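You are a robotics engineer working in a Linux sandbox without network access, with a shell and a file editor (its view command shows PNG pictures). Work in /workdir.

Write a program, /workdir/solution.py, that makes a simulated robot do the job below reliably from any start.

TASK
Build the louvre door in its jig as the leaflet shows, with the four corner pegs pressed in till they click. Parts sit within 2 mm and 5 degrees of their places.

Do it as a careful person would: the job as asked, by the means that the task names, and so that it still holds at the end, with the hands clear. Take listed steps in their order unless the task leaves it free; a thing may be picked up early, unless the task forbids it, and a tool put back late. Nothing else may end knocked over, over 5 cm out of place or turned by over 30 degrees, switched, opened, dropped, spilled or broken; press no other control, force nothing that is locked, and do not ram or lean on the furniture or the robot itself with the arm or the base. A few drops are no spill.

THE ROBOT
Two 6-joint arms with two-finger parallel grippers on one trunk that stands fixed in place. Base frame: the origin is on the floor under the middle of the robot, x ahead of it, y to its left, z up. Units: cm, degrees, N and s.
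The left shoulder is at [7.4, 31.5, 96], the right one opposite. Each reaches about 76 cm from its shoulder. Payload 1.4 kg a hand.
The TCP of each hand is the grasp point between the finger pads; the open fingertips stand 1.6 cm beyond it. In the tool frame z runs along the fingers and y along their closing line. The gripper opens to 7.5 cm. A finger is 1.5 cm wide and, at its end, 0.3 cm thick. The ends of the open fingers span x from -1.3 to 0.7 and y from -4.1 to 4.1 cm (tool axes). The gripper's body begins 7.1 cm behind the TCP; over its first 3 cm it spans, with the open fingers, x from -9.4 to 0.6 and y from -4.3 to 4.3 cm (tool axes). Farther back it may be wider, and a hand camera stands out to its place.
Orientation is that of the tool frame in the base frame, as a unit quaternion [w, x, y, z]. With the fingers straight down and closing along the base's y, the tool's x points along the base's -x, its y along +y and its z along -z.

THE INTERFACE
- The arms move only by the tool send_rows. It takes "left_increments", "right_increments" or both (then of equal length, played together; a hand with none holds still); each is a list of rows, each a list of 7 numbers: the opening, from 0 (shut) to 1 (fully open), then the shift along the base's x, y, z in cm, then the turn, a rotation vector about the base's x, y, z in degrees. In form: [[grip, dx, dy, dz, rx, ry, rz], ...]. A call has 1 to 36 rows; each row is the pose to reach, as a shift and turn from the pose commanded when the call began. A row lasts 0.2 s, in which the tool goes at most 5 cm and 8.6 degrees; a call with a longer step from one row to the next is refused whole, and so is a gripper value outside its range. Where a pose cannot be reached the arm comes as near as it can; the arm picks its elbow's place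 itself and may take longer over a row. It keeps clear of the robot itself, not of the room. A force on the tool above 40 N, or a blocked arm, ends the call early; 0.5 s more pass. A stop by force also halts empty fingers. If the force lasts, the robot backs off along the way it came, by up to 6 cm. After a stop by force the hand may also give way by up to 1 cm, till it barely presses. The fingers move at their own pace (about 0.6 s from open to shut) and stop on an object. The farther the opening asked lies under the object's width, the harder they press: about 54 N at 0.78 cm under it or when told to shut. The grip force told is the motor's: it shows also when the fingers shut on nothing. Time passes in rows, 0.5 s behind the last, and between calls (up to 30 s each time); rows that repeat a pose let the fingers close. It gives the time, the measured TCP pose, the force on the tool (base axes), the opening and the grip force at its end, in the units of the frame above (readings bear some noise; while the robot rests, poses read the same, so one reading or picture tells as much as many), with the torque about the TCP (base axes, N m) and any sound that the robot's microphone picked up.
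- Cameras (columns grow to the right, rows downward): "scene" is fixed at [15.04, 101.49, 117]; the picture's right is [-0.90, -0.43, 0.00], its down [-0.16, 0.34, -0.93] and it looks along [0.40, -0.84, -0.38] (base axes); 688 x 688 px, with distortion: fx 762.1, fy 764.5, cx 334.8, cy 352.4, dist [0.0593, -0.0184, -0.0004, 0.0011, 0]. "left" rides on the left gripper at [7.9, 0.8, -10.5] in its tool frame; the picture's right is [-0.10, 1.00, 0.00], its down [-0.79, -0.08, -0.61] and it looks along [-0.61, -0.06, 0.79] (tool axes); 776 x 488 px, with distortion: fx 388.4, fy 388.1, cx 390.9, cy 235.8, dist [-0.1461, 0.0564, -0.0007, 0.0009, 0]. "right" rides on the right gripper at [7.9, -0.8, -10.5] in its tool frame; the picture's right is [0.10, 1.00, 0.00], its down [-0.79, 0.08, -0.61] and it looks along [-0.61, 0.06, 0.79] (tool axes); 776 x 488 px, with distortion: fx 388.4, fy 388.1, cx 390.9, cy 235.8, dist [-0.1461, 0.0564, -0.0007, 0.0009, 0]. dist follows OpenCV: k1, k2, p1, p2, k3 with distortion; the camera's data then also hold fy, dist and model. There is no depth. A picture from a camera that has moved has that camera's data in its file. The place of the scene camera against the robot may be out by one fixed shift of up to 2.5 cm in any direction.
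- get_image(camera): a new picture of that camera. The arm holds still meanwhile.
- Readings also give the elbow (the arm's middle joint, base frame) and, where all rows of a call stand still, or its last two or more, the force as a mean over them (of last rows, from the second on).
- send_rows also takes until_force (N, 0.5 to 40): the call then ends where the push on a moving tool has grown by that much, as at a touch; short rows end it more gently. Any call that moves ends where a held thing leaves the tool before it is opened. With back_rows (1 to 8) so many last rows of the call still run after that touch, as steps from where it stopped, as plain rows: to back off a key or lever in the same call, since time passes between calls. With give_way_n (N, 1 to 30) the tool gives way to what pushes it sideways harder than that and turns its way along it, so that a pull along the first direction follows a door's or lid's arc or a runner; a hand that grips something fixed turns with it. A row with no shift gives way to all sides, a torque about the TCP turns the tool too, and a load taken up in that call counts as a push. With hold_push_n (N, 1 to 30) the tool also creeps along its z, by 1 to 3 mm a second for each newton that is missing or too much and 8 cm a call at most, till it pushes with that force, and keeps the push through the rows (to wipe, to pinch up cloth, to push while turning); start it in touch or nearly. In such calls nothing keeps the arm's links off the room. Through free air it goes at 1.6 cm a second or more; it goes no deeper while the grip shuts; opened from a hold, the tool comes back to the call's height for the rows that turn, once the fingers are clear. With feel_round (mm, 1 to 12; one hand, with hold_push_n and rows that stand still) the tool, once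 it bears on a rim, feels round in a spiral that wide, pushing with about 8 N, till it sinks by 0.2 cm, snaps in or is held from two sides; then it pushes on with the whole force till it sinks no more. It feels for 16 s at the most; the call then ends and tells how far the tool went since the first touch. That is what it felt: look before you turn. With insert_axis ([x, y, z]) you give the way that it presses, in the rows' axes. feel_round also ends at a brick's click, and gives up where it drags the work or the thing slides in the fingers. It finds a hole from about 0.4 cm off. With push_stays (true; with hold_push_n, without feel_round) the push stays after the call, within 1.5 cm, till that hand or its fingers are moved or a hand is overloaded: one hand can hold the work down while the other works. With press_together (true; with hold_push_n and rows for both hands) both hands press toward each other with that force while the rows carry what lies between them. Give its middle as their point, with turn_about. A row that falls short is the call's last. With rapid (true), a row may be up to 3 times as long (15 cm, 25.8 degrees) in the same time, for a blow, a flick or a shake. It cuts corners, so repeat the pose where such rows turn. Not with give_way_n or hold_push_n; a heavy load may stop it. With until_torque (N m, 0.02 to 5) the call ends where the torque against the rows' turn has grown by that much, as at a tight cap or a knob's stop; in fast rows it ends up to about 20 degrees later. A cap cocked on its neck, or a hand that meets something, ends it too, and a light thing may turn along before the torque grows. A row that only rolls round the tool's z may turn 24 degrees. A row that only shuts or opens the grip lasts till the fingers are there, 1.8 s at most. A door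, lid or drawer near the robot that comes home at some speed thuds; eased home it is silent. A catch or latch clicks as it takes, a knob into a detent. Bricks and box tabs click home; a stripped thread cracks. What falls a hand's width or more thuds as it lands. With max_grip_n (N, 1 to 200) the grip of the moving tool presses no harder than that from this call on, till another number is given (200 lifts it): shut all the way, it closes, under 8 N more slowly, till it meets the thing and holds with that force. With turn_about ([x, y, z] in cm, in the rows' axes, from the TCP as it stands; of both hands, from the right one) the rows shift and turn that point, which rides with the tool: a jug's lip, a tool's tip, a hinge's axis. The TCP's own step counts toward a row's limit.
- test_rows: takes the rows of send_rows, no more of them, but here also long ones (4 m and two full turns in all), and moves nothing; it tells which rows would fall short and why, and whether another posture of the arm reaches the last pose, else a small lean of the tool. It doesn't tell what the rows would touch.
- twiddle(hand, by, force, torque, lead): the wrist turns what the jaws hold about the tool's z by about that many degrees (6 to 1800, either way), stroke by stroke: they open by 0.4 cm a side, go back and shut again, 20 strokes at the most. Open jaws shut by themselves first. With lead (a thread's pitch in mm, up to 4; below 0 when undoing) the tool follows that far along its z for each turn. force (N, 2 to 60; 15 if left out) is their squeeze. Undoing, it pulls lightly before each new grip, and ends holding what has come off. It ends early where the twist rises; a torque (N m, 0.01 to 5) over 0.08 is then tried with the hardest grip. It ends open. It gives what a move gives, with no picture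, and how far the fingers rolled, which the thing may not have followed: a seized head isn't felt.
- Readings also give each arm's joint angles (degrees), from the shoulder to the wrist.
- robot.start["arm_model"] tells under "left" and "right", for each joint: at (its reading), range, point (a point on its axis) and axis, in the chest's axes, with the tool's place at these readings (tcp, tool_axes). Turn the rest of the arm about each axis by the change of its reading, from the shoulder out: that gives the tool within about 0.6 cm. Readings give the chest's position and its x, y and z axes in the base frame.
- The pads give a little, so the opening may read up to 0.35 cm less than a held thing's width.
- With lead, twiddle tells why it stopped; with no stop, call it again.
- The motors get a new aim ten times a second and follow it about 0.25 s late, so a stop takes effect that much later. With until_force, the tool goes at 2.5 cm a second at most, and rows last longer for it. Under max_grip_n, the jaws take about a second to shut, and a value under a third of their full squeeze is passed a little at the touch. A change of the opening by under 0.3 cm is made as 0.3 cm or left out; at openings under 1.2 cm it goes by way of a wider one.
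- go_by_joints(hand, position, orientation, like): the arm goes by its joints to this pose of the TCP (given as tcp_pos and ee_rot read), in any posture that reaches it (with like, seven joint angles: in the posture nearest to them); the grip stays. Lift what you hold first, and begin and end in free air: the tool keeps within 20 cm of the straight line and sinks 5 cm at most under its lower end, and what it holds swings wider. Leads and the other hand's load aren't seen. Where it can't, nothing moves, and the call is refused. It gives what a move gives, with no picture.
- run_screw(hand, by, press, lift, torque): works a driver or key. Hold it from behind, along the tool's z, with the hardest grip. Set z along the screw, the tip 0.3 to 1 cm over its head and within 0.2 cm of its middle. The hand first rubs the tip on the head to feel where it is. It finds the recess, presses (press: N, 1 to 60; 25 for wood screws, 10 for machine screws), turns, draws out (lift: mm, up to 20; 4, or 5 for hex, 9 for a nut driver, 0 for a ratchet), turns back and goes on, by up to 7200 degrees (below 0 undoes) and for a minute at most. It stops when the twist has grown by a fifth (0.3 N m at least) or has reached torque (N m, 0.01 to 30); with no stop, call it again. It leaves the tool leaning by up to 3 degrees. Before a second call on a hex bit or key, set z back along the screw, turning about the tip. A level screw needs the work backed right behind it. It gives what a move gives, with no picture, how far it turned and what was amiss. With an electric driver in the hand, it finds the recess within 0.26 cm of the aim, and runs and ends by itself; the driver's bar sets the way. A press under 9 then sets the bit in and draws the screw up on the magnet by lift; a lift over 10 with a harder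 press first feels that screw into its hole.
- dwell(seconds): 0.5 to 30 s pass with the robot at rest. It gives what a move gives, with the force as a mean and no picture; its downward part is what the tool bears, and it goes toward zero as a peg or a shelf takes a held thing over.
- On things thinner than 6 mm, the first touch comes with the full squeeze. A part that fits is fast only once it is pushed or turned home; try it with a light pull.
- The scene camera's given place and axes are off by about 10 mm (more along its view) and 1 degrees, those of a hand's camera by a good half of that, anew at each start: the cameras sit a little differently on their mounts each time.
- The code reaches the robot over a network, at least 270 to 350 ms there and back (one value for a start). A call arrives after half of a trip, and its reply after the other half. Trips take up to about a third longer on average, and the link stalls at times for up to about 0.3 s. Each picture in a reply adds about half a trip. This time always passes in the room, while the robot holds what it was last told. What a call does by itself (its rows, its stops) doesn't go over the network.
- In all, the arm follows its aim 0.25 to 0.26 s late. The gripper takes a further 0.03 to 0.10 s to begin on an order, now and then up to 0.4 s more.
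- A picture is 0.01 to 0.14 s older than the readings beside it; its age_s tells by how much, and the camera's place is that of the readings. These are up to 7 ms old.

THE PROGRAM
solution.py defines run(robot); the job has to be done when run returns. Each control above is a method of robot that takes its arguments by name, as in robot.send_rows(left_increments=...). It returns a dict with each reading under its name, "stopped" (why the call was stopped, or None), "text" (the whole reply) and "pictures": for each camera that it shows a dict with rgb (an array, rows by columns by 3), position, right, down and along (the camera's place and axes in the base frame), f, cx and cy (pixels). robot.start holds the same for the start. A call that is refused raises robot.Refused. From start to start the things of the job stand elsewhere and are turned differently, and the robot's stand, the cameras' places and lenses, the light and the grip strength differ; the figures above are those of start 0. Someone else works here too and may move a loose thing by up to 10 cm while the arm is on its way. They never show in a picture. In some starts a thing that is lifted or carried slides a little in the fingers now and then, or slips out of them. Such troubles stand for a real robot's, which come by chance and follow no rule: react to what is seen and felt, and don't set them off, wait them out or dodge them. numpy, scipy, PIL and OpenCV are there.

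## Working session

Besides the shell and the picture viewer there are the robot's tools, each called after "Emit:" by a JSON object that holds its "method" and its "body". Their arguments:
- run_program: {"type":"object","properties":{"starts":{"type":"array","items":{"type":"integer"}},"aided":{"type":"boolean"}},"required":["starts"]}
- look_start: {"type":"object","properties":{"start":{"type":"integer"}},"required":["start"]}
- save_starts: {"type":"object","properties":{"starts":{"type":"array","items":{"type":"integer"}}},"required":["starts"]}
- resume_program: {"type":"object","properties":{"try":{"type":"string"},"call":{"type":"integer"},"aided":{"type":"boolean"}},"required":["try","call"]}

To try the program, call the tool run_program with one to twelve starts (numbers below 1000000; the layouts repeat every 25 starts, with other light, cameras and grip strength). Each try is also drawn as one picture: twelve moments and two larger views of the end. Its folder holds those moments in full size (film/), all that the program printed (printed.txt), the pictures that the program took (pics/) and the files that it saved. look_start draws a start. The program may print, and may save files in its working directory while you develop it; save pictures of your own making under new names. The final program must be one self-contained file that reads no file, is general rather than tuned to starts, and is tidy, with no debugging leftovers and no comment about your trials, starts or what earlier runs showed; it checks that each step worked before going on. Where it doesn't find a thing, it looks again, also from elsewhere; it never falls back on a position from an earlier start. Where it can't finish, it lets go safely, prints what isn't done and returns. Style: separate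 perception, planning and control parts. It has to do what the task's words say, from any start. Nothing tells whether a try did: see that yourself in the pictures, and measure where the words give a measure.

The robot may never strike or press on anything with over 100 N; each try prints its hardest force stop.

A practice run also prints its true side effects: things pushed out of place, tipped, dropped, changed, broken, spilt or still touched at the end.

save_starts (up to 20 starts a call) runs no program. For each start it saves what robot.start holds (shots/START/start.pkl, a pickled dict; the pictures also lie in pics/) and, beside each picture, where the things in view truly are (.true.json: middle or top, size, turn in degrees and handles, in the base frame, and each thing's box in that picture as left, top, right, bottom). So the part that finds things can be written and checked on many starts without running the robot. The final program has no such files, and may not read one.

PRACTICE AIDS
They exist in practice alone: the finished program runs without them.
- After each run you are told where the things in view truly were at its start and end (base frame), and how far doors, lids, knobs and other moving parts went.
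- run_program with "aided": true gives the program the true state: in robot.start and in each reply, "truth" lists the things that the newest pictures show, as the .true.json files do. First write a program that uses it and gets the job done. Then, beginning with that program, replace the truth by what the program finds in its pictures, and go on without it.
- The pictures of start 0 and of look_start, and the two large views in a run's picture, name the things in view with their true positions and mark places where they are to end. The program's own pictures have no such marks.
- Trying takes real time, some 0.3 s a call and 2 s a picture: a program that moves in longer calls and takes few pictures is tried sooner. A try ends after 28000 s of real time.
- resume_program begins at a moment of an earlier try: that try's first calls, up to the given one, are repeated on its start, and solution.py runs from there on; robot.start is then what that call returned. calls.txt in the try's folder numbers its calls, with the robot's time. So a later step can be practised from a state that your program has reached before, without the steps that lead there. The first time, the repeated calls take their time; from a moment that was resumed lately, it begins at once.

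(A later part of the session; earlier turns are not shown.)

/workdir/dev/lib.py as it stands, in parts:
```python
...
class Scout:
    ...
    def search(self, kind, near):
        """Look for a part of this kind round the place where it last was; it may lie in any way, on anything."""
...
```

```bash
cd /workdir; cat src/e_parts.py | sed -n 1,222p
```

```text
# ======================================================================================
# The parts and their seats
# ======================================================================================

def is_jig_green(rgb):
    return (rgb[..., 1] > rgb[..., 0] - 4) & (rgb[..., 1] > 60)


def is_pale_wood(rgb):
    return (rgb[..., 0] > 110) & (rgb[..., 1] > 0.68 * rgb[..., 0]) & (rgb[..., 1] < 1.04 * rgb[..., 0])


def is_brown_wood(rgb):
    return (rgb[..., 0] > 40) & (rgb[..., 1] < 0.86 * rgb[..., 0]) & (rgb[..., 2] > 0.25 * rgb[..., 0])


def is_any_wood(rgb):
    return is_pale_wood(rgb) | is_brown_wood(rgb)


def is_jig_or_door(rgb):
    return is_jig_green(rgb) | is_any_wood(rgb)


def is_dark_wood(rgb):
    return (rgb[..., 0] < 210) & (rgb[..., 1] < 0.74 * rgb[..., 0]) & (rgb[..., 2] > 0.2 * rgb[..., 0])


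@dataclasses.dataclass(eq=False)
class Kind:
    """A sort of part."""

    name: str
    count: int
    shape: Shape
    size: tuple             # half sizes
    has_colour: object
    symmetries: list        # the turns that leave it as it is
    askew: tuple            # how far it may be off a level rest: height, roll, pitch
    least_share: float      # of its edges that the pictures must show
    grip_depth: float = 0   # of the fingertips under its top
    grip_offset: float = 0  # from its middle toward the camera, so that an end is in view

    @property
    def lies(self):
        """The ways in which it may lie: rolls about its length that look alike from above, and the heights of its top."""
        supports = np.array([BENCH, TRAY_TOP, 76.0, JIG_FLOOR + PANEL, 77.7, JIG_FLOOR + DOOR_TOP])
        if self is PEG:
            return [((0,), supports + 0.5)]
        if self is SLAT:
            return [((0,), (77.7,)), ((90,), supports + 0.6)]
        if self is STRIP:
            return [((0, 180, 38, -38), supports + 1.5), ((90, -90), supports + 3.4)]
        return [((0, 180), supports + 2.8), ((90, -90), supports + 3.6)]

    @property
    def corners(self):
        return np.array(list(itertools.product(BOTH, BOTH, BOTH))) * self.size

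    def coloured(self, view, place, others):
        """The share of the points on the part's top that have its colour."""
        length, width, _ = np.minimum(self.size, 9)
        along = np.linspace(-0.8, 0.8, 12) * length
        points = apply(place, np.c_[along, np.resize([0.3, -0.3], 12) * width, 0 * along])
        points[:, 2] += 0.85 / np.max(np.abs(place[2, :3]) / self.size) if self is not PEG else 0.15
        points = points[view.shows(points) & ~others.hide(points, view.camera[:3, 3])]
        return min(1.0, self.has_colour(view.colours(points)).mean() / 0.8) if len(points) else 1.0


AS_IT_IS, END_FOR_END = [np.eye(4)], [np.eye(4), turn(z=180)]
ANY_WAY = END_FOR_END + [turn(x=180), turn(y=180)]
ROUND = [end @ turn(x=angle) for end in END_FOR_END for angle in range(0, 360, 10)]

LEFT_STILE = Kind("left stile", 1, stile_shape(1), (14.5, 1.8, 1.4), is_pale_wood, AS_IT_IS, (0.25, 2, 2), 0.7, 1.7, 2.5)
RIGHT_STILE = Kind("right stile", 1, stile_shape(-1), (14.5, 1.8, 1.4), is_pale_wood, AS_IT_IS, (0.25, 2, 2), 0.7, 1.7, 2.5)
RAIL = Kind("rail", 2, rail_shape(), (11.5, 1.8, 1.4), is_pale_wood, END_FOR_END, (0.25, 2, 2), 0.7, 1.7, 4.5)
PEG = Kind("peg", 4, PegShape(), (1.5, 0.49, 0.49), is_dark_wood, ROUND, (0.35, 0.01, 7), 0.48, 0.95, 0.0)
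SLAT = Kind("slat", 10, slat_shape(), (8.65, 0.31, 1.3), is_pale_wood, ANY_WAY, (0.25, 3, 1), 0.55, 1.2, 3.0)
STRIP = Kind("cover strip", 2, strip_shape(), (10.8, 1.7, 0.42), is_brown_wood, END_FOR_END, (0.4, 8, 3), 0.6, 0.75, 4.5)
TRAY = Kind("tray", 1, tray_shape(), (9.5, 1.18, 0.5), is_any_wood, AS_IT_IS, (0.2, 0.5, 0.5), 0.55)


class Part:
    """A loose part: its pose in the base frame, how sure that is, and how well the pictures bore it out."""

    def __init__(self, kind, place, cov):
        self.kind, self.pose, self.cov = kind, place, cov
        self.hits = self.seen = self.looks = 0
        self.sought = False

    @property
    def blocks(self):
        return self.kind.shape.blocks.moved(self.pose)

    @property
    def spine(self):
        return apply(self.pose, np.outer(np.linspace(-0.9, 0.9, 9), (self.kind.size[0], 0, 0)))

    @property
    def way_out(self):
        """A slat that stands in slots is drawn out along them."""
        edgewise = self.pose[:3, 2] * np.sign(self.pose[2, 2])
        return edgewise if self.kind is SLAT and edgewise[2] > 0.6 else UP

    @property
    def share(self):
        return self.hits / max(self.seen, 1)

    @property
    def merit(self):
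        return self.hits - 0.8 * (self.seen - self.hits)

    def rests_on(self, solids):
        """Whether it is neither within these solids nor up in the air."""
        gaps = solids.distance(self.spine)
        outside = np.median(gaps) > (0.05 if self.kind is PEG else -0.25) and gaps.min() > -0.15 - 0.08 * self.kind.size[0]
        return outside and (gaps.min() < max(self.kind.size[1:]) + 0.7 or self.spine[:, 2].min() < 77.2)

    def unsteadiness(self, solids):
        """How far it is from lying at rest: sunk into these solids, or leaning on nothing."""
        gaps = solids.distance(self.spine)
        leaning = abs(gaps[:5].min() - gaps[4:].min()) if self.kind is PEG and abs(self.pose[2, 0]) < 0.9 else 0
        return max(0, 0.3 - gaps.min()) + max(0, leaning - 0.2)

    def overlaps(self, other):
        """Whether this is only another reading of the other part, at much the same place."""
        lifts = np.outer(np.arange(-2, 2.1, 0.5), (0, 0, 1))
        body = Blocks([other.pose], [other.kind.size])
        return np.mean(np.min([body.distance(self.spine + lift) for lift in lifts], 0) < (1.2 if self.kind is SLAT else 0.3)) > 0.3


# How a part is led into its seat: one end goes in first and finds its stop, then the rest follows.
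# Each station gives the shift along and across the part, the height, the dip of the first end, the roll and the yaw.
LEAD_IN = {
    "stile": [(-0.45, -0.4, 2.4, 3.2, 0, 0), (-0.45, -0.4, 1.05, 3.2, 0, 0), (0.6, -0.4, 1.0, 3.2, 0, 0),
              (0.55, -0.4, 0.42, -0.6, 0, 0), (0.1, 0.75, 0.4, -0.6, 0, 1.2), (0.05, 0.7, -0.6, 0, 0, 1.2),
              (0, 0.3, -0.8, 0, 0, 0.3)],
    "rail": [(-0.35, -0.5, 2.7, 4, 8, 0), (-0.35, -0.5, 1.45, 4, 8, 0), (0.7, -0.5, 1.35, 4, 8, 0), (0.7, -0.5, 0.8, 0, 8, 0),
             (0.4, 0.5, 0.6, 0, 2, 0), (0.2, 0.4, -0.6, 0, 0, 0), (-0.2, 0, -1.2, 0, -1, 0), (0, 0, -1.2, 0, 0, 0)],
    "peg": [(-0.38, 0, 1.5, 32, 0, 0), (-0.38, 0, 0.5, 32, 0, 0), (0.6, 0, 0.55, 32, 0, 0), (0.5, 0, 0.4, 16, 0, 0),
            (0.3, 0, 0.2, 0, 0, 0), (0, 0, -0.3, 0, 0, 0)],
    "slat": [(-0.17, 0.27, 4.5, 7, 0, -0.6), (-0.17, 0.27, 3.0, 7, 0, -0.6), (0.7, 0.2, 2.45, 7, 0, -0.6),
             (0.7, -0.3, 2.35, 7, 0, -0.6), (1.0, 0.2, 1.6, 1, 0, -0.6), (0.7, 0.15, 0.8, -0.5, 0, -0.4),
             (0.1, 0.05, -0.5, 0, 0, 0)],
    "strip": [(0, -0.4, 1.9, 0, 18, 0), (0, -0.4, 0.55, 0, 18, 0), (0, 0.4, 0.45, 0, 18, 0), (0, 0.3, 0.2, 0, 9, 0),
              (0, 0.15, -0.1, 0, 0, 0), (0, 0, -1.0, 0, 0, 0)],
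}
PEG_AIMS = ((0, 0), (0.15, 0.3), (0.15, -0.3), (-0.3, 0), (0, 0), (0.4, 0))  # after each miss, a peg is aimed a little aside


class Seat:
    """A part's place in the jig's frame, with the parts that guide it there and the side on which it has a stop."""

    def __init__(self, name, kind, nominal, lead_in, guides=(), stop_side=1):
        self.name, self.kind, self.nominal = name, kind, nominal
        self.lead_in, self.guides, self.stop_side = lead_in, guides, stop_side
        self.grip_depth = kind.grip_depth
        self.taken, self.done, self.presses, self.misses = None, False, 0, 0

    def stations(self, tool):
        """The tool's poses on the way in, for a tool that has this pose once the part is home."""
        if self.kind is PEG:
            lean = tool[:3, 2] + 0.1 * tool[:3, 0]
            foot = shift(*self.pose[:3, 3] - (0, 0, PegShape.HALF)) @ turn(z=np.degrees(np.arctan2(lean[1], lean[0])))
            foot = foot @ shift(*PEG_AIMS[self.misses % len(PEG_AIMS)])
        else:
            foot = self.pose @ shift(z=self.kind.shape.points[:, 2].min())
        side = self.stop_side
        return np.array([foot @ shift(along, side * across, height) @ turn(y=dip, z=side * yaw) @ turn(x=-side * roll)
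                         for along, across, height, dip, roll, yaw in self.lead_in]) @ inverse(foot) @ tool

    @property
    def pose(self):
        """Where the part belongs, given where its guides have come to lie."""
        moves = [to_twist(inverse(self.nominal) @ level(guide.taken @ inverse(guide.nominal), 0) @ self.nominal)
                 for guide in self.guides]
        return self.nominal @ from_twist(np.mean(moves, 0)) if moves else self.nominal

    @property
    def poses(self):
        return [self.pose @ symmetry for symmetry in self.kind.symmetries]

    @property
    def way_out(self):
        return UP if self.kind is PEG else self.pose[:3, 2]

    def height_of(self, place):
        """How far a part with this pose stands out of the seat; being aside counts, too."""
        home = self.turned_like(self.pose, place)
        marks = np.outer(BOTH, (1.5, 0, 0)) if self.kind is PEG else self.kind.corners
        offsets = apply(place, marks) - apply(home, marks)
        heights = offsets @ self.way_out
        return max(heights.max(), np.linalg.norm(offsets - np.outer(heights, self.way_out), axis=1).max() - 0.35)

    def note(self, place):
        """A part with this pose has been seen to sit here."""
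        place = self.turned_like(place, self.nominal)
        self.taken = place if self.kind in (PEG, SLAT) else level(place, self.nominal[2, 3])

    def turned_like(self, seat_pose, place):
        """The one among the equal poses in this seat that is nearest to the given pose."""
        return max((seat_pose @ symmetry for symmetry in self.kind.symmetries),
                   key=lambda option: np.sum(option[:3, :3] * place[:3, :3]))


def leaflet_steps():
    """The seats, step by step."""
    sides, ends = {"left": 1, "right": -1}, {"far": 1, "near": -1}
    stiles = [Seat(f"{side} stile", kind, shift(0, 9.7 * sides[side], 1.4), LEAD_IN["stile"], (), sides[side])
              for side, kind in zip(sides, (LEFT_STILE, RIGHT_STILE))]
    rails = [Seat(f"{end} rail", RAIL, shift(12.7 * ends[end], 0, 1.4) @ turn(z=90), LEAD_IN["rail"], stiles, ends[end])
             for end in ends]
    pegs = [Seat(f"{end} {side} peg", PEG, shift(12.7 * ends[end], 9.7 * sides[side], 3.6) @ turn(y=90), LEAD_IN["peg"], [rail])
            for end, rail in zip(ends, rails) for side in sides]
    slats = [Seat(f"slat {k + 1}", SLAT, shift(9 - 2 * k, 0, 1.65) @ turn(y=-SLANT) @ turn(z=90), LEAD_IN["slat"], stiles)
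             for k in (9, *range(9))]
    slats[0].grip_depth = 0.8  # a finger that went deeper would be wedged between this slat and the rail
    strips = [Seat(f"{side} cover strip", STRIP, shift(0, 9.7 * sides[side], DOOR_TOP + 0.42), LEAD_IN["strip"], [stile])
              for side, stile in zip(sides, stiles)]
    return stiles, rails, pegs, slats, strips
```

```bash
cd /workdir; grep -n "jig \|haul\|turned\|turn " runs/050_start100/log.txt | cut -c1-170 | head -120
```

```text
1:[6]     find jig [(254, 0.76, [48.4, 11.7]), (98, 0.39, [52.2, -16.7]), (55, 0.47, [52.1, -32.7]), (177, 0.48, [45.3, 14.0]), (84, 0.39, [53.6, -19.7])]
30:[53]    jig [48.58 14.27] -175.9 miss 8.9
32:[62]    haul 0.0 [0. 0. 0.] [0. 0. 0.] [-0.4, -0.7, 2.0]
33:[63]    haul 0.1 [-1.62  0.09 -0.09] [-1.08  0.06 -0.06] [7.2, -1.3, -4.1]
34:[64]    haul 0.3 [-3.16  0.35 -0.13] [-1.02  0.18 -0.03] [5.9, 0.6, -2.4]
35:[65]    haul 0.6 [-4.45  0.79 -0.16] [-0.86  0.29 -0.02] [5.7, -0.1, -1.1]
36:[66]    haul 1.2 [-5.45  1.43 -0.18] [-0.67  0.42 -0.01] [6.9, -1.1, -0.7]
37:[67]    haul 2.0 [-6.    1.93 -0.19] [-0.36  0.34 -0.01] [7.4, 0.5, -1.8]
38:[68]    haul 3.1 [-6.09  2.22 -0.21] [-0.06  0.19 -0.01] [5.4, -0.7, -0.7]
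39:[69]    haul 4.3 [-6.15  2.22 -0.22] [-0.04  0.   -0.01] [7.1, -1.8, -0.1]
40:[70]    haul 5.4 [-6.24  2.25 -0.29] [-0.06  0.02 -0.04] [8.0, -1.9, -0.6]
41:[71]    haul 6.9 [-5.89  2.17 -0.04] [ 0.23 -0.06  0.16] [7.0, -1.3, 0.6]
42:[72]    haul 8.3 [-5.56  1.97  0.24] [ 0.22 -0.13  0.19] [7.3, -2.1, -1.3]
43:[73]    haul 9.0 [-5.3   1.73  0.55] [ 0.17 -0.16  0.2 ] [6.6, -0.6, 0.1]
44:[78]     find jig [(202, 0.87, [39.9, 15.6]), (111, 0.47, [51.6, -13.4]), (47, 0.43, [37.1, 36.4]), (202, 0.87, [39.9, 15.6])]
45:[78]    jig [39.91 15.55] -173.0 miss 1.1
47:[84]    haul 0.0 [0. 0. 0.] [0. 0. 0.] [1.1, -0.1, 2.9]
48:[85]    haul 0.7 [0.59 0.46 0.21] [0.39 0.31 0.14] [-3.3, -2.3, -0.1]
49:[86]    haul 0.7 [1.09 0.88 0.44] [0.34 0.28 0.15] [0.9, -2.5, -3.5]
50:[87]    haul 0.7 [1.62 1.22 0.71] [0.35 0.23 0.18] [-3.4, -3.4, -1.9]
51:[88]    haul 0.8 [2.15 1.53 1.03] [0.35 0.2  0.21] [-4.5, -2.0, -0.7]
52:[89]    haul 1.0 [2.48 1.49 1.31] [ 0.22 -0.03  0.19] [-1.5, -2.6, -1.5]
53:[94]     find jig [(204, 0.88, [39.9, 15.9]), (47, 0.41, [37.8, 36.8]), (105, 0.44, [51.5, -13.6]), (204, 0.88, [39.9, 15.9])]
54:[94]    turn -90 [39.2  15.77] 1.6 [-12.3  -12.19] [0.34 9.04] [array([-1., -1.]), array([-0.98, -0.87])]
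55:[94]    turn -96 [39.2  16.77] 1.5 [-12.3  -12.19] [0.34 2.81] [array([-1., -1.]), array([-0.98, -0.87])]
58:[110]    turned left 1.32 [ 0.21  1.51  0.17 -2.8   0.15  0.6 ] [-2.9, 0.7, 6.0]
59:[111]    turned right 1.29 [ 0.56  1.93 -0.42 -2.93  2.88  1.94] [-4.6, -0.8, 5.5]
60:[119]     find jig [(199, 0.87, [37.1, 16.2]), (68, 0.32, [55.5, 24.4]), (68, 0.41, [50.4, 49.9]), (200, 0.88, [37.1, 16.2])]
61:[119]    turn -13 [36.33 16.27] 1.6 [-15.19   9.3 ] [0.   2.13] [array([-1., -1.]), array([-1.  , -0.87])]
64:[135]    turned left 1.29 [ 0.3   1.33  0.13 -2.83  0.2   1.24] [-3.0, -0.2, 0.9]
65:[136]    turned right 1.29 [ 0.8   1.78 -0.71 -3.11  2.72  2.53] [0.1, 1.6, 4.6]
66:[144]     find jig [(159, 0.82, [34.1, 15.8]), (64, 0.37, [50.1, 47.2]), (158, 0.81, [34.1, 15.8]), (159, 0.82, [34.1, 15.8])]
67:[144]    jig [34.07 15.84] -14.6 miss 5.9
69:[150]    haul 0.0 [0. 0. 0.] [0. 0. 0.] [-0.9, 1.0, 1.0]
70:[151]    haul 0.3 [1.3  0.33 0.11] [0.87 0.22 0.08] [-7.9, 3.2, 1.7]
71:[152]    haul 0.4 [2.99 0.78 0.22] [1.13 0.3  0.07] [-7.5, 0.5, 1.9]
72:[153]    haul 1.1 [3.8  0.77 0.17] [ 0.54 -0.01 -0.03] [1.8, -2.1, 2.8]
73:[154]    haul 2.0 [4.42 0.41 0.2 ] [ 0.41 -0.24  0.02] [-6.1, 1.3, 1.3]
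74:[155]    haul 2.8 [ 5.24 -0.02  0.21] [ 0.55 -0.28  0.01] [-7.9, 0.8, 2.5]
75:[156]    haul 4.0 [ 5.61 -0.75  0.18] [ 0.25 -0.49 -0.02] [-6.2, 0.8, 0.0]
76:[157]    haul 5.3 [ 5.8  -1.34  0.21] [ 0.13 -0.4   0.02] [-9.7, 4.4, -0.3]
77:[162]     find jig [(184, 0.81, [37.0, 16.0]), (70, 0.43, [50.2, 47.5]), (100, 0.5, [51.9, -13.4]), (184, 0.81, [37.0, 16.0])]
297:[521]    jig [36.74 16.29] -4.4 miss 7.8
299:[527]    haul 0.0 [0. 0. 0.] [0. 0. 0.] [0.6, -0.5, -0.1]
300:[528]    haul 0.2 [ 1.48 -0.41  0.  ] [ 0.98 -0.27  0.  ] [-6.1, 0.4, 3.5]
301:[529]    haul 0.1 [ 3.34 -0.84  0.  ] [ 1.24 -0.29 -0.  ] [-9.4, 1.2, 2.7]
302:[530]    haul 0.1 [ 5.19 -1.3  -0.  ] [ 1.23 -0.3  -0.  ] [-9.7, 2.4, 4.7]
303:[531]    haul 0.0 [ 7.06 -1.84 -0.06] [ 1.25 -0.36 -0.04] [-13.1, 2.3, 2.9]
304:[532]    haul -0.0 [ 8.89 -2.41 -0.11] [ 1.22 -0.37 -0.03] [-12.1, 1.6, 1.4]
305:[533]    haul 1.2 [ 8.86 -2.58 -0.18] [-0.02 -0.12 -0.05] [-10.3, 0.8, 3.9]
306:[534]    haul 1.8 [ 9.72 -2.68 -0.27] [ 0.57 -0.07 -0.06] [-10.4, 4.9, 1.8]
307:[535]    haul 3.6 [ 8.81 -2.45 -0.4 ] [-0.6   0.16 -0.08] [-8.8, 3.8, 0.2]
308:[536]    haul 3.7 [10.4  -2.51 -0.45] [ 1.06 -0.04 -0.03] [-14.3, 1.5, 4.7]
309:[537]    haul 5.9 [ 9.08 -2.05 -0.67] [-0.88  0.31 -0.15] [-9.3, 1.8, 1.7]
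310:[538]    haul 6.0 [10.68 -1.92 -0.72] [ 1.07  0.09 -0.03] [-16.8, 1.7, 3.8]
311:[539]    haul 5.9 [12.58 -1.77 -0.78] [ 1.27  0.1  -0.04] [-18.1, 1.4, 5.2]
312:[540]    haul 5.9 [14.47 -1.62 -0.88] [ 1.26  0.1  -0.07] [-18.6, -0.4, 7.3]
313:[541]    haul 5.8 [16.44 -1.47 -1.02] [ 1.31  0.1  -0.09] [-19.5, -1.3, 5.4]
314:[542]    haul 5.7 [18.42 -1.31 -1.17] [ 1.32  0.1  -0.1 ] [-23.2, 0.2, 7.0]
315:[543]    haul 5.6 [20.37 -1.11 -1.35] [ 1.3   0.13 -0.12] [-22.5, -1.4, 7.9]
316:[544]    haul 5.5 [22.38 -0.92 -1.55] [ 1.34  0.13 -0.13] [-27.9, 0.4, 7.2]
318:[550]     find jig [(428, 0.87, [42.9, 15.2]), (154, 0.29, [50.2, -11.1]), (98, 0.3, [43.9, 36.4]), (429, 0.87, [42.9, 15.2])]
319:[550]    jig [42.87 15.13] -4.2 miss 1.6
321:[558]    haul 0.0 [0. 0. 0.] [0. 0. 0.] [-0.2, 0.9, 1.0]
322:[559]    haul 0.2 [ 1.49 -0.21 -0.01] [ 0.99 -0.14 -0.01] [-4.7, 0.1, 2.3]
323:[560]    haul 0.2 [ 3.31 -0.52 -0.04] [ 1.21 -0.21 -0.02] [-9.4, -0.4, 1.1]
324:[561]    haul 0.1 [ 5.24 -0.82 -0.06] [ 1.29 -0.2  -0.01] [-9.4, 0.3, 3.7]
325:[562]    haul 0.0 [ 7.17 -1.15 -0.09] [ 1.29 -0.22 -0.02] [-11.7, 0.9, 4.3]
326:[563]    haul -0.1 [ 9.11 -1.5  -0.17] [ 1.3  -0.24 -0.05] [-14.4, 2.1, 2.4]
327:[564]    haul -0.1 [11.02 -1.9  -0.29] [ 1.27 -0.27 -0.08] [-17.9, 1.6, -0.9]
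328:[565]    haul -0.2 [12.97 -2.34 -0.4 ] [ 1.3  -0.29 -0.07] [-15.8, 0.4, 4.1]
329:[566]    haul -0.3 [14.9  -2.82 -0.55] [ 1.29 -0.32 -0.1 ] [-17.4, 0.3, 5.9]
330:[567]    haul -0.4 [16.87 -3.31 -0.72] [ 1.31 -0.33 -0.12] [-21.0, 2.7, 6.4]
331:[568]    haul -0.5 [18.84 -3.85 -0.93] [ 1.31 -0.36 -0.13] [-24.3, 5.5, 6.0]
332:[569]    haul -0.6 [20.77 -4.45 -1.15] [ 1.29 -0.4  -0.15] [-28.1, 7.8, 4.7]
334:[575]     find jig [(432, 0.89, [42.9, 15.1]), (177, 0.3, [46.0, -9.5]), (134, 0.28, [50.0, 35.1]), (432, 0.89, [42.9, 15.1])]
335:[575]    jig [42.84 15.11] -4.1 miss 1.6
337:[584]    haul 0.0 [0. 0. 0.] [0. 0. 0.] [0.2, -0.4, 0.5]
338:[585]    haul 0.2 [ 1.54 -0.14 -0.02] [ 1.03 -0.09 -0.02] [-4.8, 1.3, 2.5]
339:[586]    haul 0.2 [ 3.35 -0.37 -0.07] [ 1.21 -0.15 -0.03] [-9.7, 1.1, 2.8]
340:[587]    haul 0.1 [ 5.32 -0.6  -0.12] [ 1.31 -0.15 -0.03] [-11.1, 1.8, 4.7]
341:[588]    haul 0.0 [ 7.21 -0.83 -0.21] [ 1.26 -0.15 -0.06] [-10.6, -0.2, 2.4]
342:[589]    haul -0.1 [ 9.17 -1.12 -0.31] [ 1.31 -0.19 -0.06] [-16.1, 2.3, 3.3]
343:[590]    haul -0.2 [11.08 -1.43 -0.48] [ 1.28 -0.21 -0.12] [-18.3, 1.3, -0.9]
344:[591]    haul -0.3 [13.05 -1.78 -0.64] [ 1.31 -0.23 -0.11] [-19.4, 2.0, 5.1]
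345:[592]    haul -0.4 [15.01 -2.21 -0.84] [ 1.31 -0.29 -0.13] [-22.2, 4.0, 4.2]
346:[593]    haul -0.5 [16.98 -2.68 -1.1 ] [ 1.32 -0.31 -0.18] [-22.9, 3.7, 3.9]
347:[594]    haul -0.6 [18.93 -3.19 -1.34] [ 1.3  -0.34 -0.16] [-24.8, 3.1, 5.5]
348:[595]    haul -0.6 [20.86 -3.74 -1.67] [ 1.29 -0.37 -0.22] [-24.0, 2.2, 6.9]
350:[601]     find jig [(427, 0.87, [42.9, 15.1]), (172, 0.3, [45.9, -9.5]), (92, 0.3, [41.3, 35.6]), (427, 0.87, [42.9, 15.1])]
351:[601]    jig [42.87 15.08] -4.0 miss 1.5
353:[611]    haul 0.0 [0. 0. 0.] [0. 0. 0.] [0.6, 0.5, 0.5]
354:[612]    haul 0.2 [ 1.5  -0.19 -0.03] [ 1.   -0.13 -0.02] [-6.8, 0.8, 1.9]
355:[613]    haul 0.2 [ 3.37 -0.4  -0.02] [ 1.25 -0.14  0.01] [-9.7, 3.0, 2.5]
356:[614]    haul 0.1 [ 5.3  -0.66 -0.01] [ 1.29 -0.17  0.01] [-11.5, 1.1, 3.0]
357:[615]    haul 0.0 [ 7.19 -0.93 -0.01] [ 1.26 -0.18 -0.  ] [-12.8, 0.7, 2.1]
358:[616]    haul -0.0 [ 9.13 -1.21 -0.03] [ 1.29 -0.19 -0.01] [-16.3, 2.4, 2.2]
359:[617]    haul -0.1 [11.1  -1.55 -0.1 ] [ 1.31 -0.22 -0.05] [-16.8, 2.9, 2.3]
360:[618]    haul -0.2 [13.07 -1.94 -0.15] [ 1.31 -0.26 -0.03] [-18.0, 3.2, 2.7]
361:[619]    haul -0.3 [14.99 -2.37 -0.27] [ 1.28 -0.29 -0.09] [-22.1, 3.2, -1.4]
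362:[620]    haul -0.4 [16.97 -2.88 -0.36] [ 1.32 -0.34 -0.06] [-22.5, 3.6, 3.8]
363:[621]    haul -0.5 [18.93 -3.42 -0.51] [ 1.31 -0.36 -0.1 ] [-25.9, 4.9, 3.1]
364:[622]    haul -0.6 [20.87 -4.   -0.71] [ 1.29 -0.38 -0.13] [-25.5, 3.8, 4.4]
366:[628]     find jig [(421, 0.86, [42.9, 15.1]), (182, 0.31, [45.9, -9.5]), (84, 0.28, [47.0, 38.5]), (427, 0.87, [42.9, 15.1])]
570:[929]    jig [42.79 15.19] -3.8 miss 1.6
572:[935]    haul 0.0 [0. 0. 0.] [0. 0. 0.] [-0.4, 0.5, 0.7]
573:[936]    haul 0.2 [ 1.55 -0.02  0.08] [ 1.03 -0.01  0.05] [-4.9, -1.6, 1.3]
574:[937]    haul 0.1 [ 3.43 -0.03  0.14] [ 1.26 -0.01  0.04] [-9.0, -0.3, -0.2]
575:[938]    haul 0.0 [ 5.38 -0.06  0.22] [ 1.3  -0.02  0.06] [-12.7, 2.2, 0.9]
576:[939]    haul -0.1 [ 7.32 -0.11  0.29] [ 1.29 -0.04  0.05] [-15.0, 0.9, 2.8]
577:[940]    haul -0.1 [ 9.25 -0.19  0.33] [ 1.29 -0.05  0.02] [-13.8, -0.3, 0.9]
578:[941]    haul -0.2 [11.2  -0.27  0.3 ] [ 1.3  -0.06 -0.02] [-13.0, -3.6, -0.3]
579:[942]    haul -0.3 [13.15 -0.43  0.28] [ 1.3  -0.1  -0.01] [-18.2, 0.0, 2.0]
580:[943]    haul -0.4 [15.13 -0.6   0.23] [ 1.32 -0.11 -0.03] [-19.5, 0.7, 1.4]
581:[944]    haul -0.5 [17.12 -0.79  0.15] [ 1.33 -0.13 -0.06] [-21.3, -0.6, 2.4]
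582:[945]    haul -0.6 [19.12 -1.02  0.04] [ 1.33 -0.15 -0.07] [-25.5, 1.1, 2.6]
583:[946]    haul -0.7 [21.07 -1.29 -0.09] [ 1.3  -0.18 -0.08] [-26.9, 1.1, 1.3]
584:[947]    haul -0.8 [23.04 -1.57 -0.18] [ 1.32 -0.19 -0.07] [-27.8, 1.7, 4.3]
586:[953]     find jig [(741, 0.76, [42.9, 15.1]), (743, 0.76, [42.9, 15.1]), (340, 0.31, [56.7, 37.6]), (736, 0.76, [42.9, 15.1])]
587:[953]    jig [42.92 15.12] -3.7 miss 1.5
```

```bash
cd /workdir; cat src/b_shapes.py | sed -n 60,211p; ls runs/050_start100 | head -30; ls runs/050_start100/film
```

```text
            for reach, radius, face in ((shoulder, self.RADIUS, radial), (self.HALF, self.RADIUS - self.CHAMFER, axial)):
                ring = reach * axial + radius * radial
                seen = (((eye - ring) * face).sum(1) > 0) != (((eye - ring) * (radial + axial)).sum(1) > 0)
                seen |= face is axial and eye @ axial > 0.55 * np.linalg.norm(eye)
                outline.add_edges(ring[seen], np.cross([1, 0, 0], radial[seen]))
        return outline.points, outline.tangents


def jig_shape():
    """The origin is the middle of the jig's floor; x points away from the red corners."""
    shape, length, width, depth = Shape(), 16.1, 13.3, JIG_FLOOR - BENCH
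    shape.box((-length, -width, -depth), (length, width, 0))
    shape.box((-10.75, -7.75, 0), (10.75, 7.75, PANEL))
    for e in BOTH:
        for x, y, z, count in ((length, width, 0, 24), (length, width, -depth, 20), (10.75, 7.75, PANEL, 12)):
            shape.line((-x, e * y, z), (x, e * y, z), count)
            shape.line((e * x, -y, z), (e * x, y, z), count - 4)
        for t in BOTH:
            shape.line((e * length, t * width, 0), (e * length, t * width, -depth), 3)
            for z, bevel, sides in ((0, 0, 6), (0.79, 0, 2), (0.98, 0.21, 6)):
                x, y = 14.59 + bevel, 11.59 + bevel
                ring = [(10.37, y), (x, y), (x, 7.37), (15.78, 7.37), (15.78, 12.78), (10.37, 12.78), (10.37, y)]
                for a, b, count in zip(ring, ring[1:], (6, 6, 2, 8, 8, 2)[:sides]):
                    shape.line((e * a[0], t * a[1], z), (e * b[0], t * b[1], z), count)
                for corner in ((10.37, y), (x, 7.37)) if z else ():
                    shape.box((e * corner[0], t * corner[1], 0), (e * 15.78, t * 12.78, z))
    return shape


def stile_shape(side):
    """The slots open toward -y on the left stile (side 1), toward +y on the right one, and sink toward +x."""
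    shape, slope = Shape(), np.tan(np.radians(SLANT))
    outer, inner, back = 1.8 * side, -1.8 * side, -1.0 * side
    shape.box((-14.5, -1.8, -1.4), (14.5, 1.8, -0.08))
    shape.box((-10.88, -1.8, -0.08), (10.88, 1.8, 1.32))
    shape.line((-10.88, outer, 1.38), (10.88, outer, 1.38), 24)
    for e in BOTH:
        shape.line((-14.5, e * 1.8, -1.4), (14.5, e * 1.8, -1.4), 16)
        for y in (outer, inner):
            shape.line((e * 10.88, y, 0), (e * 14.5, y, 0), 5)
            shape.line((e * 10.88, y, 0), (e * 10.88, y, 1.4), 2)
            shape.line((e * 14.5, y, 0), (e * 14.5, y, -1.4), 2)
        for x, z in ((14.5, -1.4), (14.5, 0), (10.88, 0), (10.88, 1.4)):
            shape.line((e * x, -1.8, z), (e * x, 1.8, z), 6)
        shape.circle((e * 12.7, 0, -0.08), 0.5, 10)
        shape.circle((e * 8.0, 0, 1.32), 0.41, 8)
    for x in np.arange(-9, 10, 2.0):
        shape.line((x - 0.39, inner, 1.37), (x - 0.39, back, 1.37), 2)
        shape.line((x - 1.2, back, 1.38), (x - 0.39, back, 1.38), 1)
        shape.line((x - 0.39, inner, 1.4), (x + 0.5, inner, 1.4), 1)
        for wall in (x - 0.22, x + 0.57):
            shape.line((wall - 1.2 * slope, inner, 1.2), (wall + 0.8 * slope, inner, -0.8), 3)
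    return shape


def rail_shape():
    shape = Shape()
    shape.box((-11.5, -1.8, 0), (11.5, 1.8, 1.4))
    shape.box((-7.88, -1.78, -1.4), (7.88, 1.78, 0))
    for e in BOTH:
        shape.line((-11.5, e * 1.8, 1.4), (11.5, e * 1.8, 1.4), 26)
        shape.line((-7.88, e * 1.78, -1.4), (7.88, e * 1.78, -1.4), 12)
        for x, z in ((11.5, 1.4), (11.5, 0), (7.88, -1.4)):
            shape.line((e * x, -1.8, z), (e * x, 1.8, z), 6)
        for y in (1.79, -1.79):
            shape.line((e * 7.88, y, 0), (e * 11.5, y, 0), 4)
            shape.line((e * 7.88, y, 0), (e * 7.88, y, -1.4), 2)
            shape.line((e * 11.5, y, 0), (e * 11.5, y, 1.4), 2)
        shape.circle((e * 9.7, 0, 1.4), 0.5, 12)
    return shape


def slat_shape():
    """Seen edge-on, a slat's ends are told from what lies behind by where its long edges stop: they are sampled closely there."""
    shape, along = Shape(), 8.47 * np.sin(np.radians(np.linspace(-80, 80, 22)))
    for y, z in ((0.31, 1.11), (0.15, 1.3)):
        shape.box((-8.55, -y, -z), (8.55, y, z))
    for a, b in itertools.product(BOTH, BOTH):
        for y, z in ((0.31, 1.11), (0.15, 1.3)):
            shape.add_edges([(x, a * y, b * z) for x in along], (1, 0, 0))
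        shape.line((a * 8.54, b * 0.31, -1.3), (a * 8.54, b * 0.31, 1.3), 5)
        shape.line((a * 8.65, -0.16, b * 1.18), (a * 8.65, 0.16, b * 1.18), 8)
        shape.line((a * 8.54, -0.16, b * 1.3), (a * 8.54, 0.16, b * 1.3), 4)
    return shape


def strip_shape():
    """The origin is the middle of the board; the dowels point down."""
    shape = Shape()
    shape.box((-10.8, -1.66, -0.42), (10.8, 1.66, 0.36))
    for e in BOTH:
        for z in (-0.42, 0.36):
            shape.line((-10.8, e * 1.68, z), (10.8, e * 1.68, z), 14)
        for z in (-0.42, 0.42):
            shape.line((e * 10.8, -1.7, z), (e * 10.8, 1.7, z), 10)
        for y in (1.69, -1.69):
            shape.line((e * 10.8, y, -0.5), (e * 10.8, y, 0.42), 3)
        shape.circle((e * 8.0, 0, -1.44), 0.36, 8)
        shape.box((e * 8.0 - 0.25, -0.25, -1.44), (e * 8.0 + 0.25, 0.25, -0.42))
    return shape


def tray_shape():
    """The tray of the frame's parts; the origin is the middle of its peg holder."""
    shape = Shape()
    shape.box((-9.5, -1.18, -0.5), (9.5, 1.18, 0.5))
    shape.box((-16.5, -1.88, -1.4), (16.5, 27.16, -0.5))
    for e in BOTH:
        shape.line((-16.5, 12.64 + e * 14.52, -0.5), (16.5, 12.64 + e * 14.52, -0.5), 16)
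        shape.line((e * 16.5, -1.88, -0.5), (e * 16.5, 27.16, -0.5), 16)
        shape.line((-9.5, e * 1.18, 0.5), (9.5, e * 1.18, 0.5), 14)
        shape.line((e * 9.5, -1.18, 0.5), (e * 9.5, 1.18, 0.5), 4)
        for x in (2.5, 7.5):
            shape.circle((e * x, 0, 0.5), 0.51, 10)
    return shape


FINGER_TIP, FINGER_FRONT, FINGER_REAR = 1.6, 0.6, -0.72
# Sections of a finger: place along the tool's z, rear edge along x, thickness.
FINGER_SECTIONS = [(1.6, -0.72, 0.28), (-1.1, -3.0, 0.75), (-5.0, -6.4, 2.4), (-6.1, -9.4, 2.4)]


def gripper_pieces(opening):
    """Points whose convex hulls cover the fingers and the gripper's body, in the tool frame."""
    pieces = []
    for side in BOTH:
        rings = [np.array([(x, side * (opening / 2 + y), z) for x in (FINGER_FRONT, rear) for y in (0, thick)])
                 for z, rear, thick in FINGER_SECTIONS]
        pieces += [np.vstack([a, (a + b) / 2, b]) for a, b in zip(rings, rings[1:])]
    pieces.append(np.array(list(itertools.product((0.7, -9.4), np.linspace(-3.7, 3.7, 5), (-6.1, -7.1)))))
    pieces.append(np.array(list(itertools.product((0.3, -9.4), np.linspace(-4.5, 4.5, 5), (-7.1, -10.1)))))
    return pieces


def finger_shape(hand, opening):
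    """The outlines of the fingers as the hand's camera sees them."""
    shape = Shape()
    for side in BOTH:
        def at(x, y, z):
            return x, side * SIDE[hand] * (opening / 2 + y), z

        front, tip = at(FINGER_FRONT, 0, FINGER_TIP), at(FINGER_FRONT, 0.278, FINGER_TIP)
        knee, rear = at(FINGER_FRONT, 0.753, -1.1), at(-0.726, 0, FINGER_TIP)
        shape.line(front, tip, 3)
        shape.line(tip, knee, 12)
        shape.line(knee, at(FINGER_FRONT, 1.96, -4.0), 14)
        if opening > 2:
            shape.line(front, rear, 5)
            shape.line(rear, at(-4.17, 0.146, -2.5), 16)
        if side < 0 and opening > 4:
            shape.line(at(FINGER_FRONT, 0.5, -6.094), at(FINGER_FRONT, 2.2, -6.094), 8)
    return shape
calls.txt
ck1057.pkl
ck1088.pkl
ck1120.pkl
ck1153.pkl
ck1181.pkl
ck1237.pkl
ck212.pkl
ck241.pkl
ck290.pkl
ck336.pkl
ck453.pkl
ck521.pkl
ck53.pkl
ck689.pkl
ck760.pkl
ck788.pkl
ck816.pkl
ck843.pkl
ck870.pkl
ck901.pkl
ck929.pkl
film
film.png
log.txt
pics
printed.txt
solution.py
v000.pkl
v001.pkl
00_0s.png
01_67s.png
02_140s.png
03_226s.png
04_359s.png
05_548s.png
06_771s.png
07_1006s.png
08_1238s.png
09_1523s.png
10_1889s.png
11_2278s.png
```

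View /workdir/runs/050_start100/film.png

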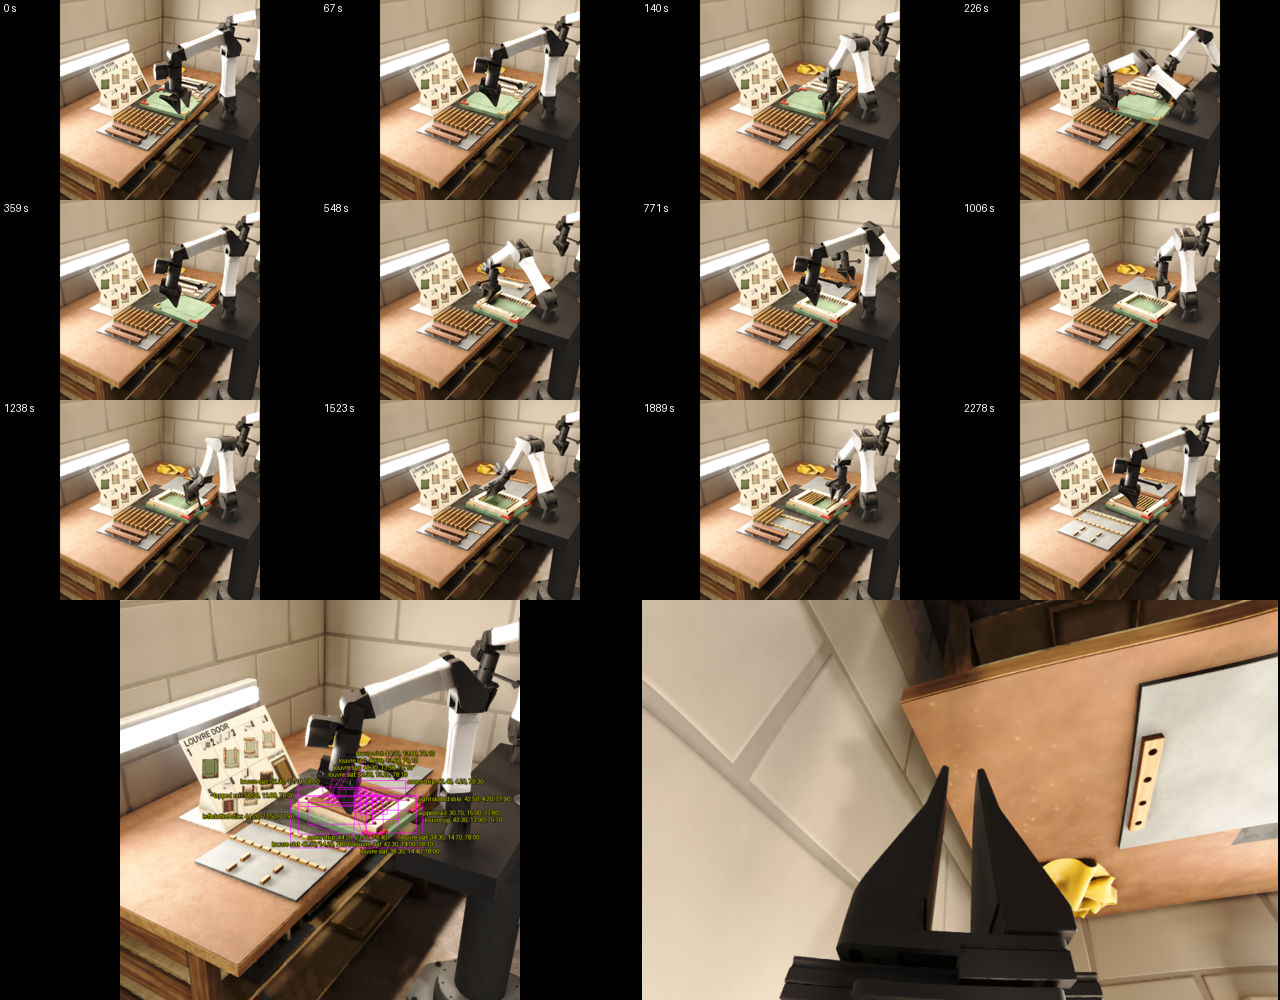

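```bash
cd /workdir; cat dev/x8.py dev/hooks.py | head -70; python3 - <<'E'
import re,glob,numpy as np
out=[]
for f in sorted(glob.glob('runs/04[0-9]_start*/log.txt')+glob.glob('runs/050_start*/log.txt')):
    cur=None
    for line in open(f):
        m=re.search(r'haul (-?[\d.]+) \[([^\]]*)\]',line)
        if m:
            force=np.linalg.norm([float(x) for x in m.group(2).split()])
            if force==0: cur=[]; out.append((f,cur))
            if cur is not None: cur.append((float(m.group(1)),force))
print(sorted((round(max(x[1] for x in c)),round(c[-1][0],1),f[5:17]) for f,c in out if max(x[1] for x in c)>12))
print(len(out))
E
```

```text
def run(robot):
    robot=Counter(robot); job=Job(robot)
    try: job.build()
    except Trouble as t: LOG('FAILED',t); print('FAILED',t)
    checkpoint(job); job.finish()


# ---- development hooks
import pickle, time
np.set_printoptions(precision=2, suppress=True, linewidth=200)
class Counter:
    def __init__(s, robot): s._r=robot; s.n=0; s.t=0
    def __getattr__(s, k):
        f=getattr(s._r,k)
        if k in('start','Refused'): return f
        def g(**kw):
            s.n+=1; r=f(**kw); s.t=r.get('time',s.t)
            if r.get('stopped'): LOG('   STOP',s.n,r['stopped'][:150])
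            for key in r:
                if 'heard' in key or 'reach' in key: LOG('   NOTE',s.n,key,r[key],*([r[key.split()[0]+k] for k in ('_tcp_pos','_ee_rot','_joint angles')] if 'reach' in key else []))
            return r
        return g
VIEWS=[0]; LOADS=[None]
_look=Arm.look
def look(self):
    v=_look(self); v.number=VIEWS[0]; VIEWS[0]+=1
    d={k:x for k,x in v.picture.items() if k!='rgb'}
    d['png']=cv2.imencode('.png',v.rgb)[1]
    pickle.dump(dict(pic=d,tool=v.tool,mount=v.mount,opening=self.width,hand=v.hand,reading=v.reading,call=self.robot.n,load=LOADS[0] and LOADS[0].load and LOADS[0].load.held,cal=(self.calibration.state.copy(),self.calibration.cov.copy())),open(f'v{v.number:03d}.pkl','wb'))
    return v
Arm.look=look
LOGF=open('log.txt','w'); ROBOT=[None]
def LOG(*a): print(f'[{ROBOT[0].n}]',*a,file=LOGF,flush=True)
_ci=Counter.__init__
def ci(s,robot): _ci(s,robot); ROBOT[0]=s
Counter.__init__=ci
KINDS={k.name:k for k in (LEFT_STILE,RIGHT_STILE,RAIL,PEG,SLAT,STRIP,TRAY)}
class _P(pickle.Pickler):
    def persistent_id(s,o):
        if isinstance(o,Kind): return ('kind',o.name)
        if isinstance(o,Counter): return ('robot',)
        if isinstance(o,type) and o.__name__ in globals() and globals()[o.__name__] is o and o.__module__==Job.__module__: return ('cls',o.__name__)
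        if isinstance(o,dict) and 'pictures' in o and 'text' in o: return ('reply',)
        if isinstance(o,list) and any(o is v for v in LEAD_IN.values()): return ('lead',[k for k,v in LEAD_IN.items() if v is o][0])
    def reducer_override(s,o):
        if type(o).__module__==Job.__module__ and not isinstance(o,type) and hasattr(o,'__dict__') and not callable(o): return (object.__new__,(type(o),),o.__dict__)
        return NotImplemented
def checkpoint(job):
    LOADS[0]=job.scene
    _P(open(f'ck{ROBOT[0].n}.pkl','wb')).dump(job); LOG('CHECKPOINT')
def restore(robot,path):
    class U(pickle.Unpickler):
        def persistent_load(s,i): return {'kind':lambda:KINDS[i[1]],'robot':lambda:robot,'cls':lambda:globals()[i[1]],'reply':lambda:None,'lead':lambda:LEAD_IN[i[1]]}[i[0]]()
    job=U(open(path,'rb')).load(); robot.n=int(path.split('ck')[-1][:-4]); return job
def refresh(job):
    sc=job.scene; old={s.name:s for s in sc.seats}; sc.steps=leaflet_steps()
    for new in sc.seats:
        o=old[new.name]; new.taken,new.done,new.presses=o.taken,o.done,getattr(o,'presses',0)
    sc.failed_grips=[]; job.handler.strokes=0
    if not hasattr(sc,'first_jig'): sc.first_jig=job.scout.first_jig; sc.fixtures+=Blocks.box((-80,-90,0),(80,-76,80),shift(*sc.first_jig[:2,3],BENCH))
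    if not hasattr(job.scout,'lost_at'): job.scout.lost_at={}
    if not hasattr(sc,'vacated'): sc.vacated={LEFT_STILE:shift(job.scout.first_jig[0,3],job.scout.first_jig[1,3]-19.5,76.3)}
    for p in sc.parts: p.sought=False
    f=Scene(Calibration()); f.calibration.forget_jig(sc.first_jig); f.mark_out(); sc.fixtures=f.fixtures
    sc.vacated={k:(v if isinstance(v,list) else [v]) for k,v in sc.vacated.items()}
[(12, 0.1, '041_start137'), (12, 2.7, '041_start137'), (12, 3.1, '049_start233'), (12, 3.2, '048_start195'), (12, 4.2, '045_start167'), (12, 4.2, '047_start192'), (13, 0.0, '047_start183'), (13, 3.1, '049_start217'), (13, 3.2, '049_start224'), (14, 3.9, '047_start199'), (14, 4.4, '047_start183'), (21, -0.7, '050_start100'), (21, -0.7, '050_start100'), (21, -0.6, '050_start100'), (21, -0.6, '050_start100'), (21, -0.6, '050_start100'), (22, 5.5, '050_start100'), (23, -0.8, '050_start100'), (23, -0.7, '050_start100')]
164
```

```bash
cd /workdir; tail -12 runs/050_start100/log.txt | cut -c1-220; tail -5 runs/050_start100/calls.txt | cut -c1-250; cat runs/050_start100/printed.txt | tail
```

```text
[1227]    above   [  0.12   0.05   1.86 -18.15   0.12   0.06]
[1228]    station [  0.07  -0.04   1.16 -18.09  -0.44  -0.39]
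[1229]    station [  0.04   0.49   0.85 -18.63  -0.13  -0.07]
[1230]    station [  0.07   0.18   0.73 -10.18  -0.04  -0.05]
[1231]    station [ 0.03 -0.03  0.39 -0.83 -0.39 -0.28]
[1232]    station [ 0.07 -0.07  0.1  -0.6  -0.38 -0.16]
[1233]     strained v238 n=586 s=0.85 [ 0.05 -0.16 -0.18 -0.14 -0.19 -0.29]
[1233]    DEPTH left cover strip 0.2 0.38
[1237]     door v239 n=871 s=0.84 [ 0.03  0.02 -0.07 -0.15  0.34 -0.06]
[1237]       in seat [(44, 0.79), (47, 0.87)]
[1237]   RESULT left cover strip v239 (44, 0.79, array([ 0.09, -0.04, -0.02, -0.02, -0.3 , -0.26]), np.float64(0.04))
[1237] CHECKPOINT
1234 2270.6 s send_rows
1235 2271.8 s send_rows
1236 2273.7 s send_rows
1237 2274.1 s get_image
1238 2277.9 s send_rows
```

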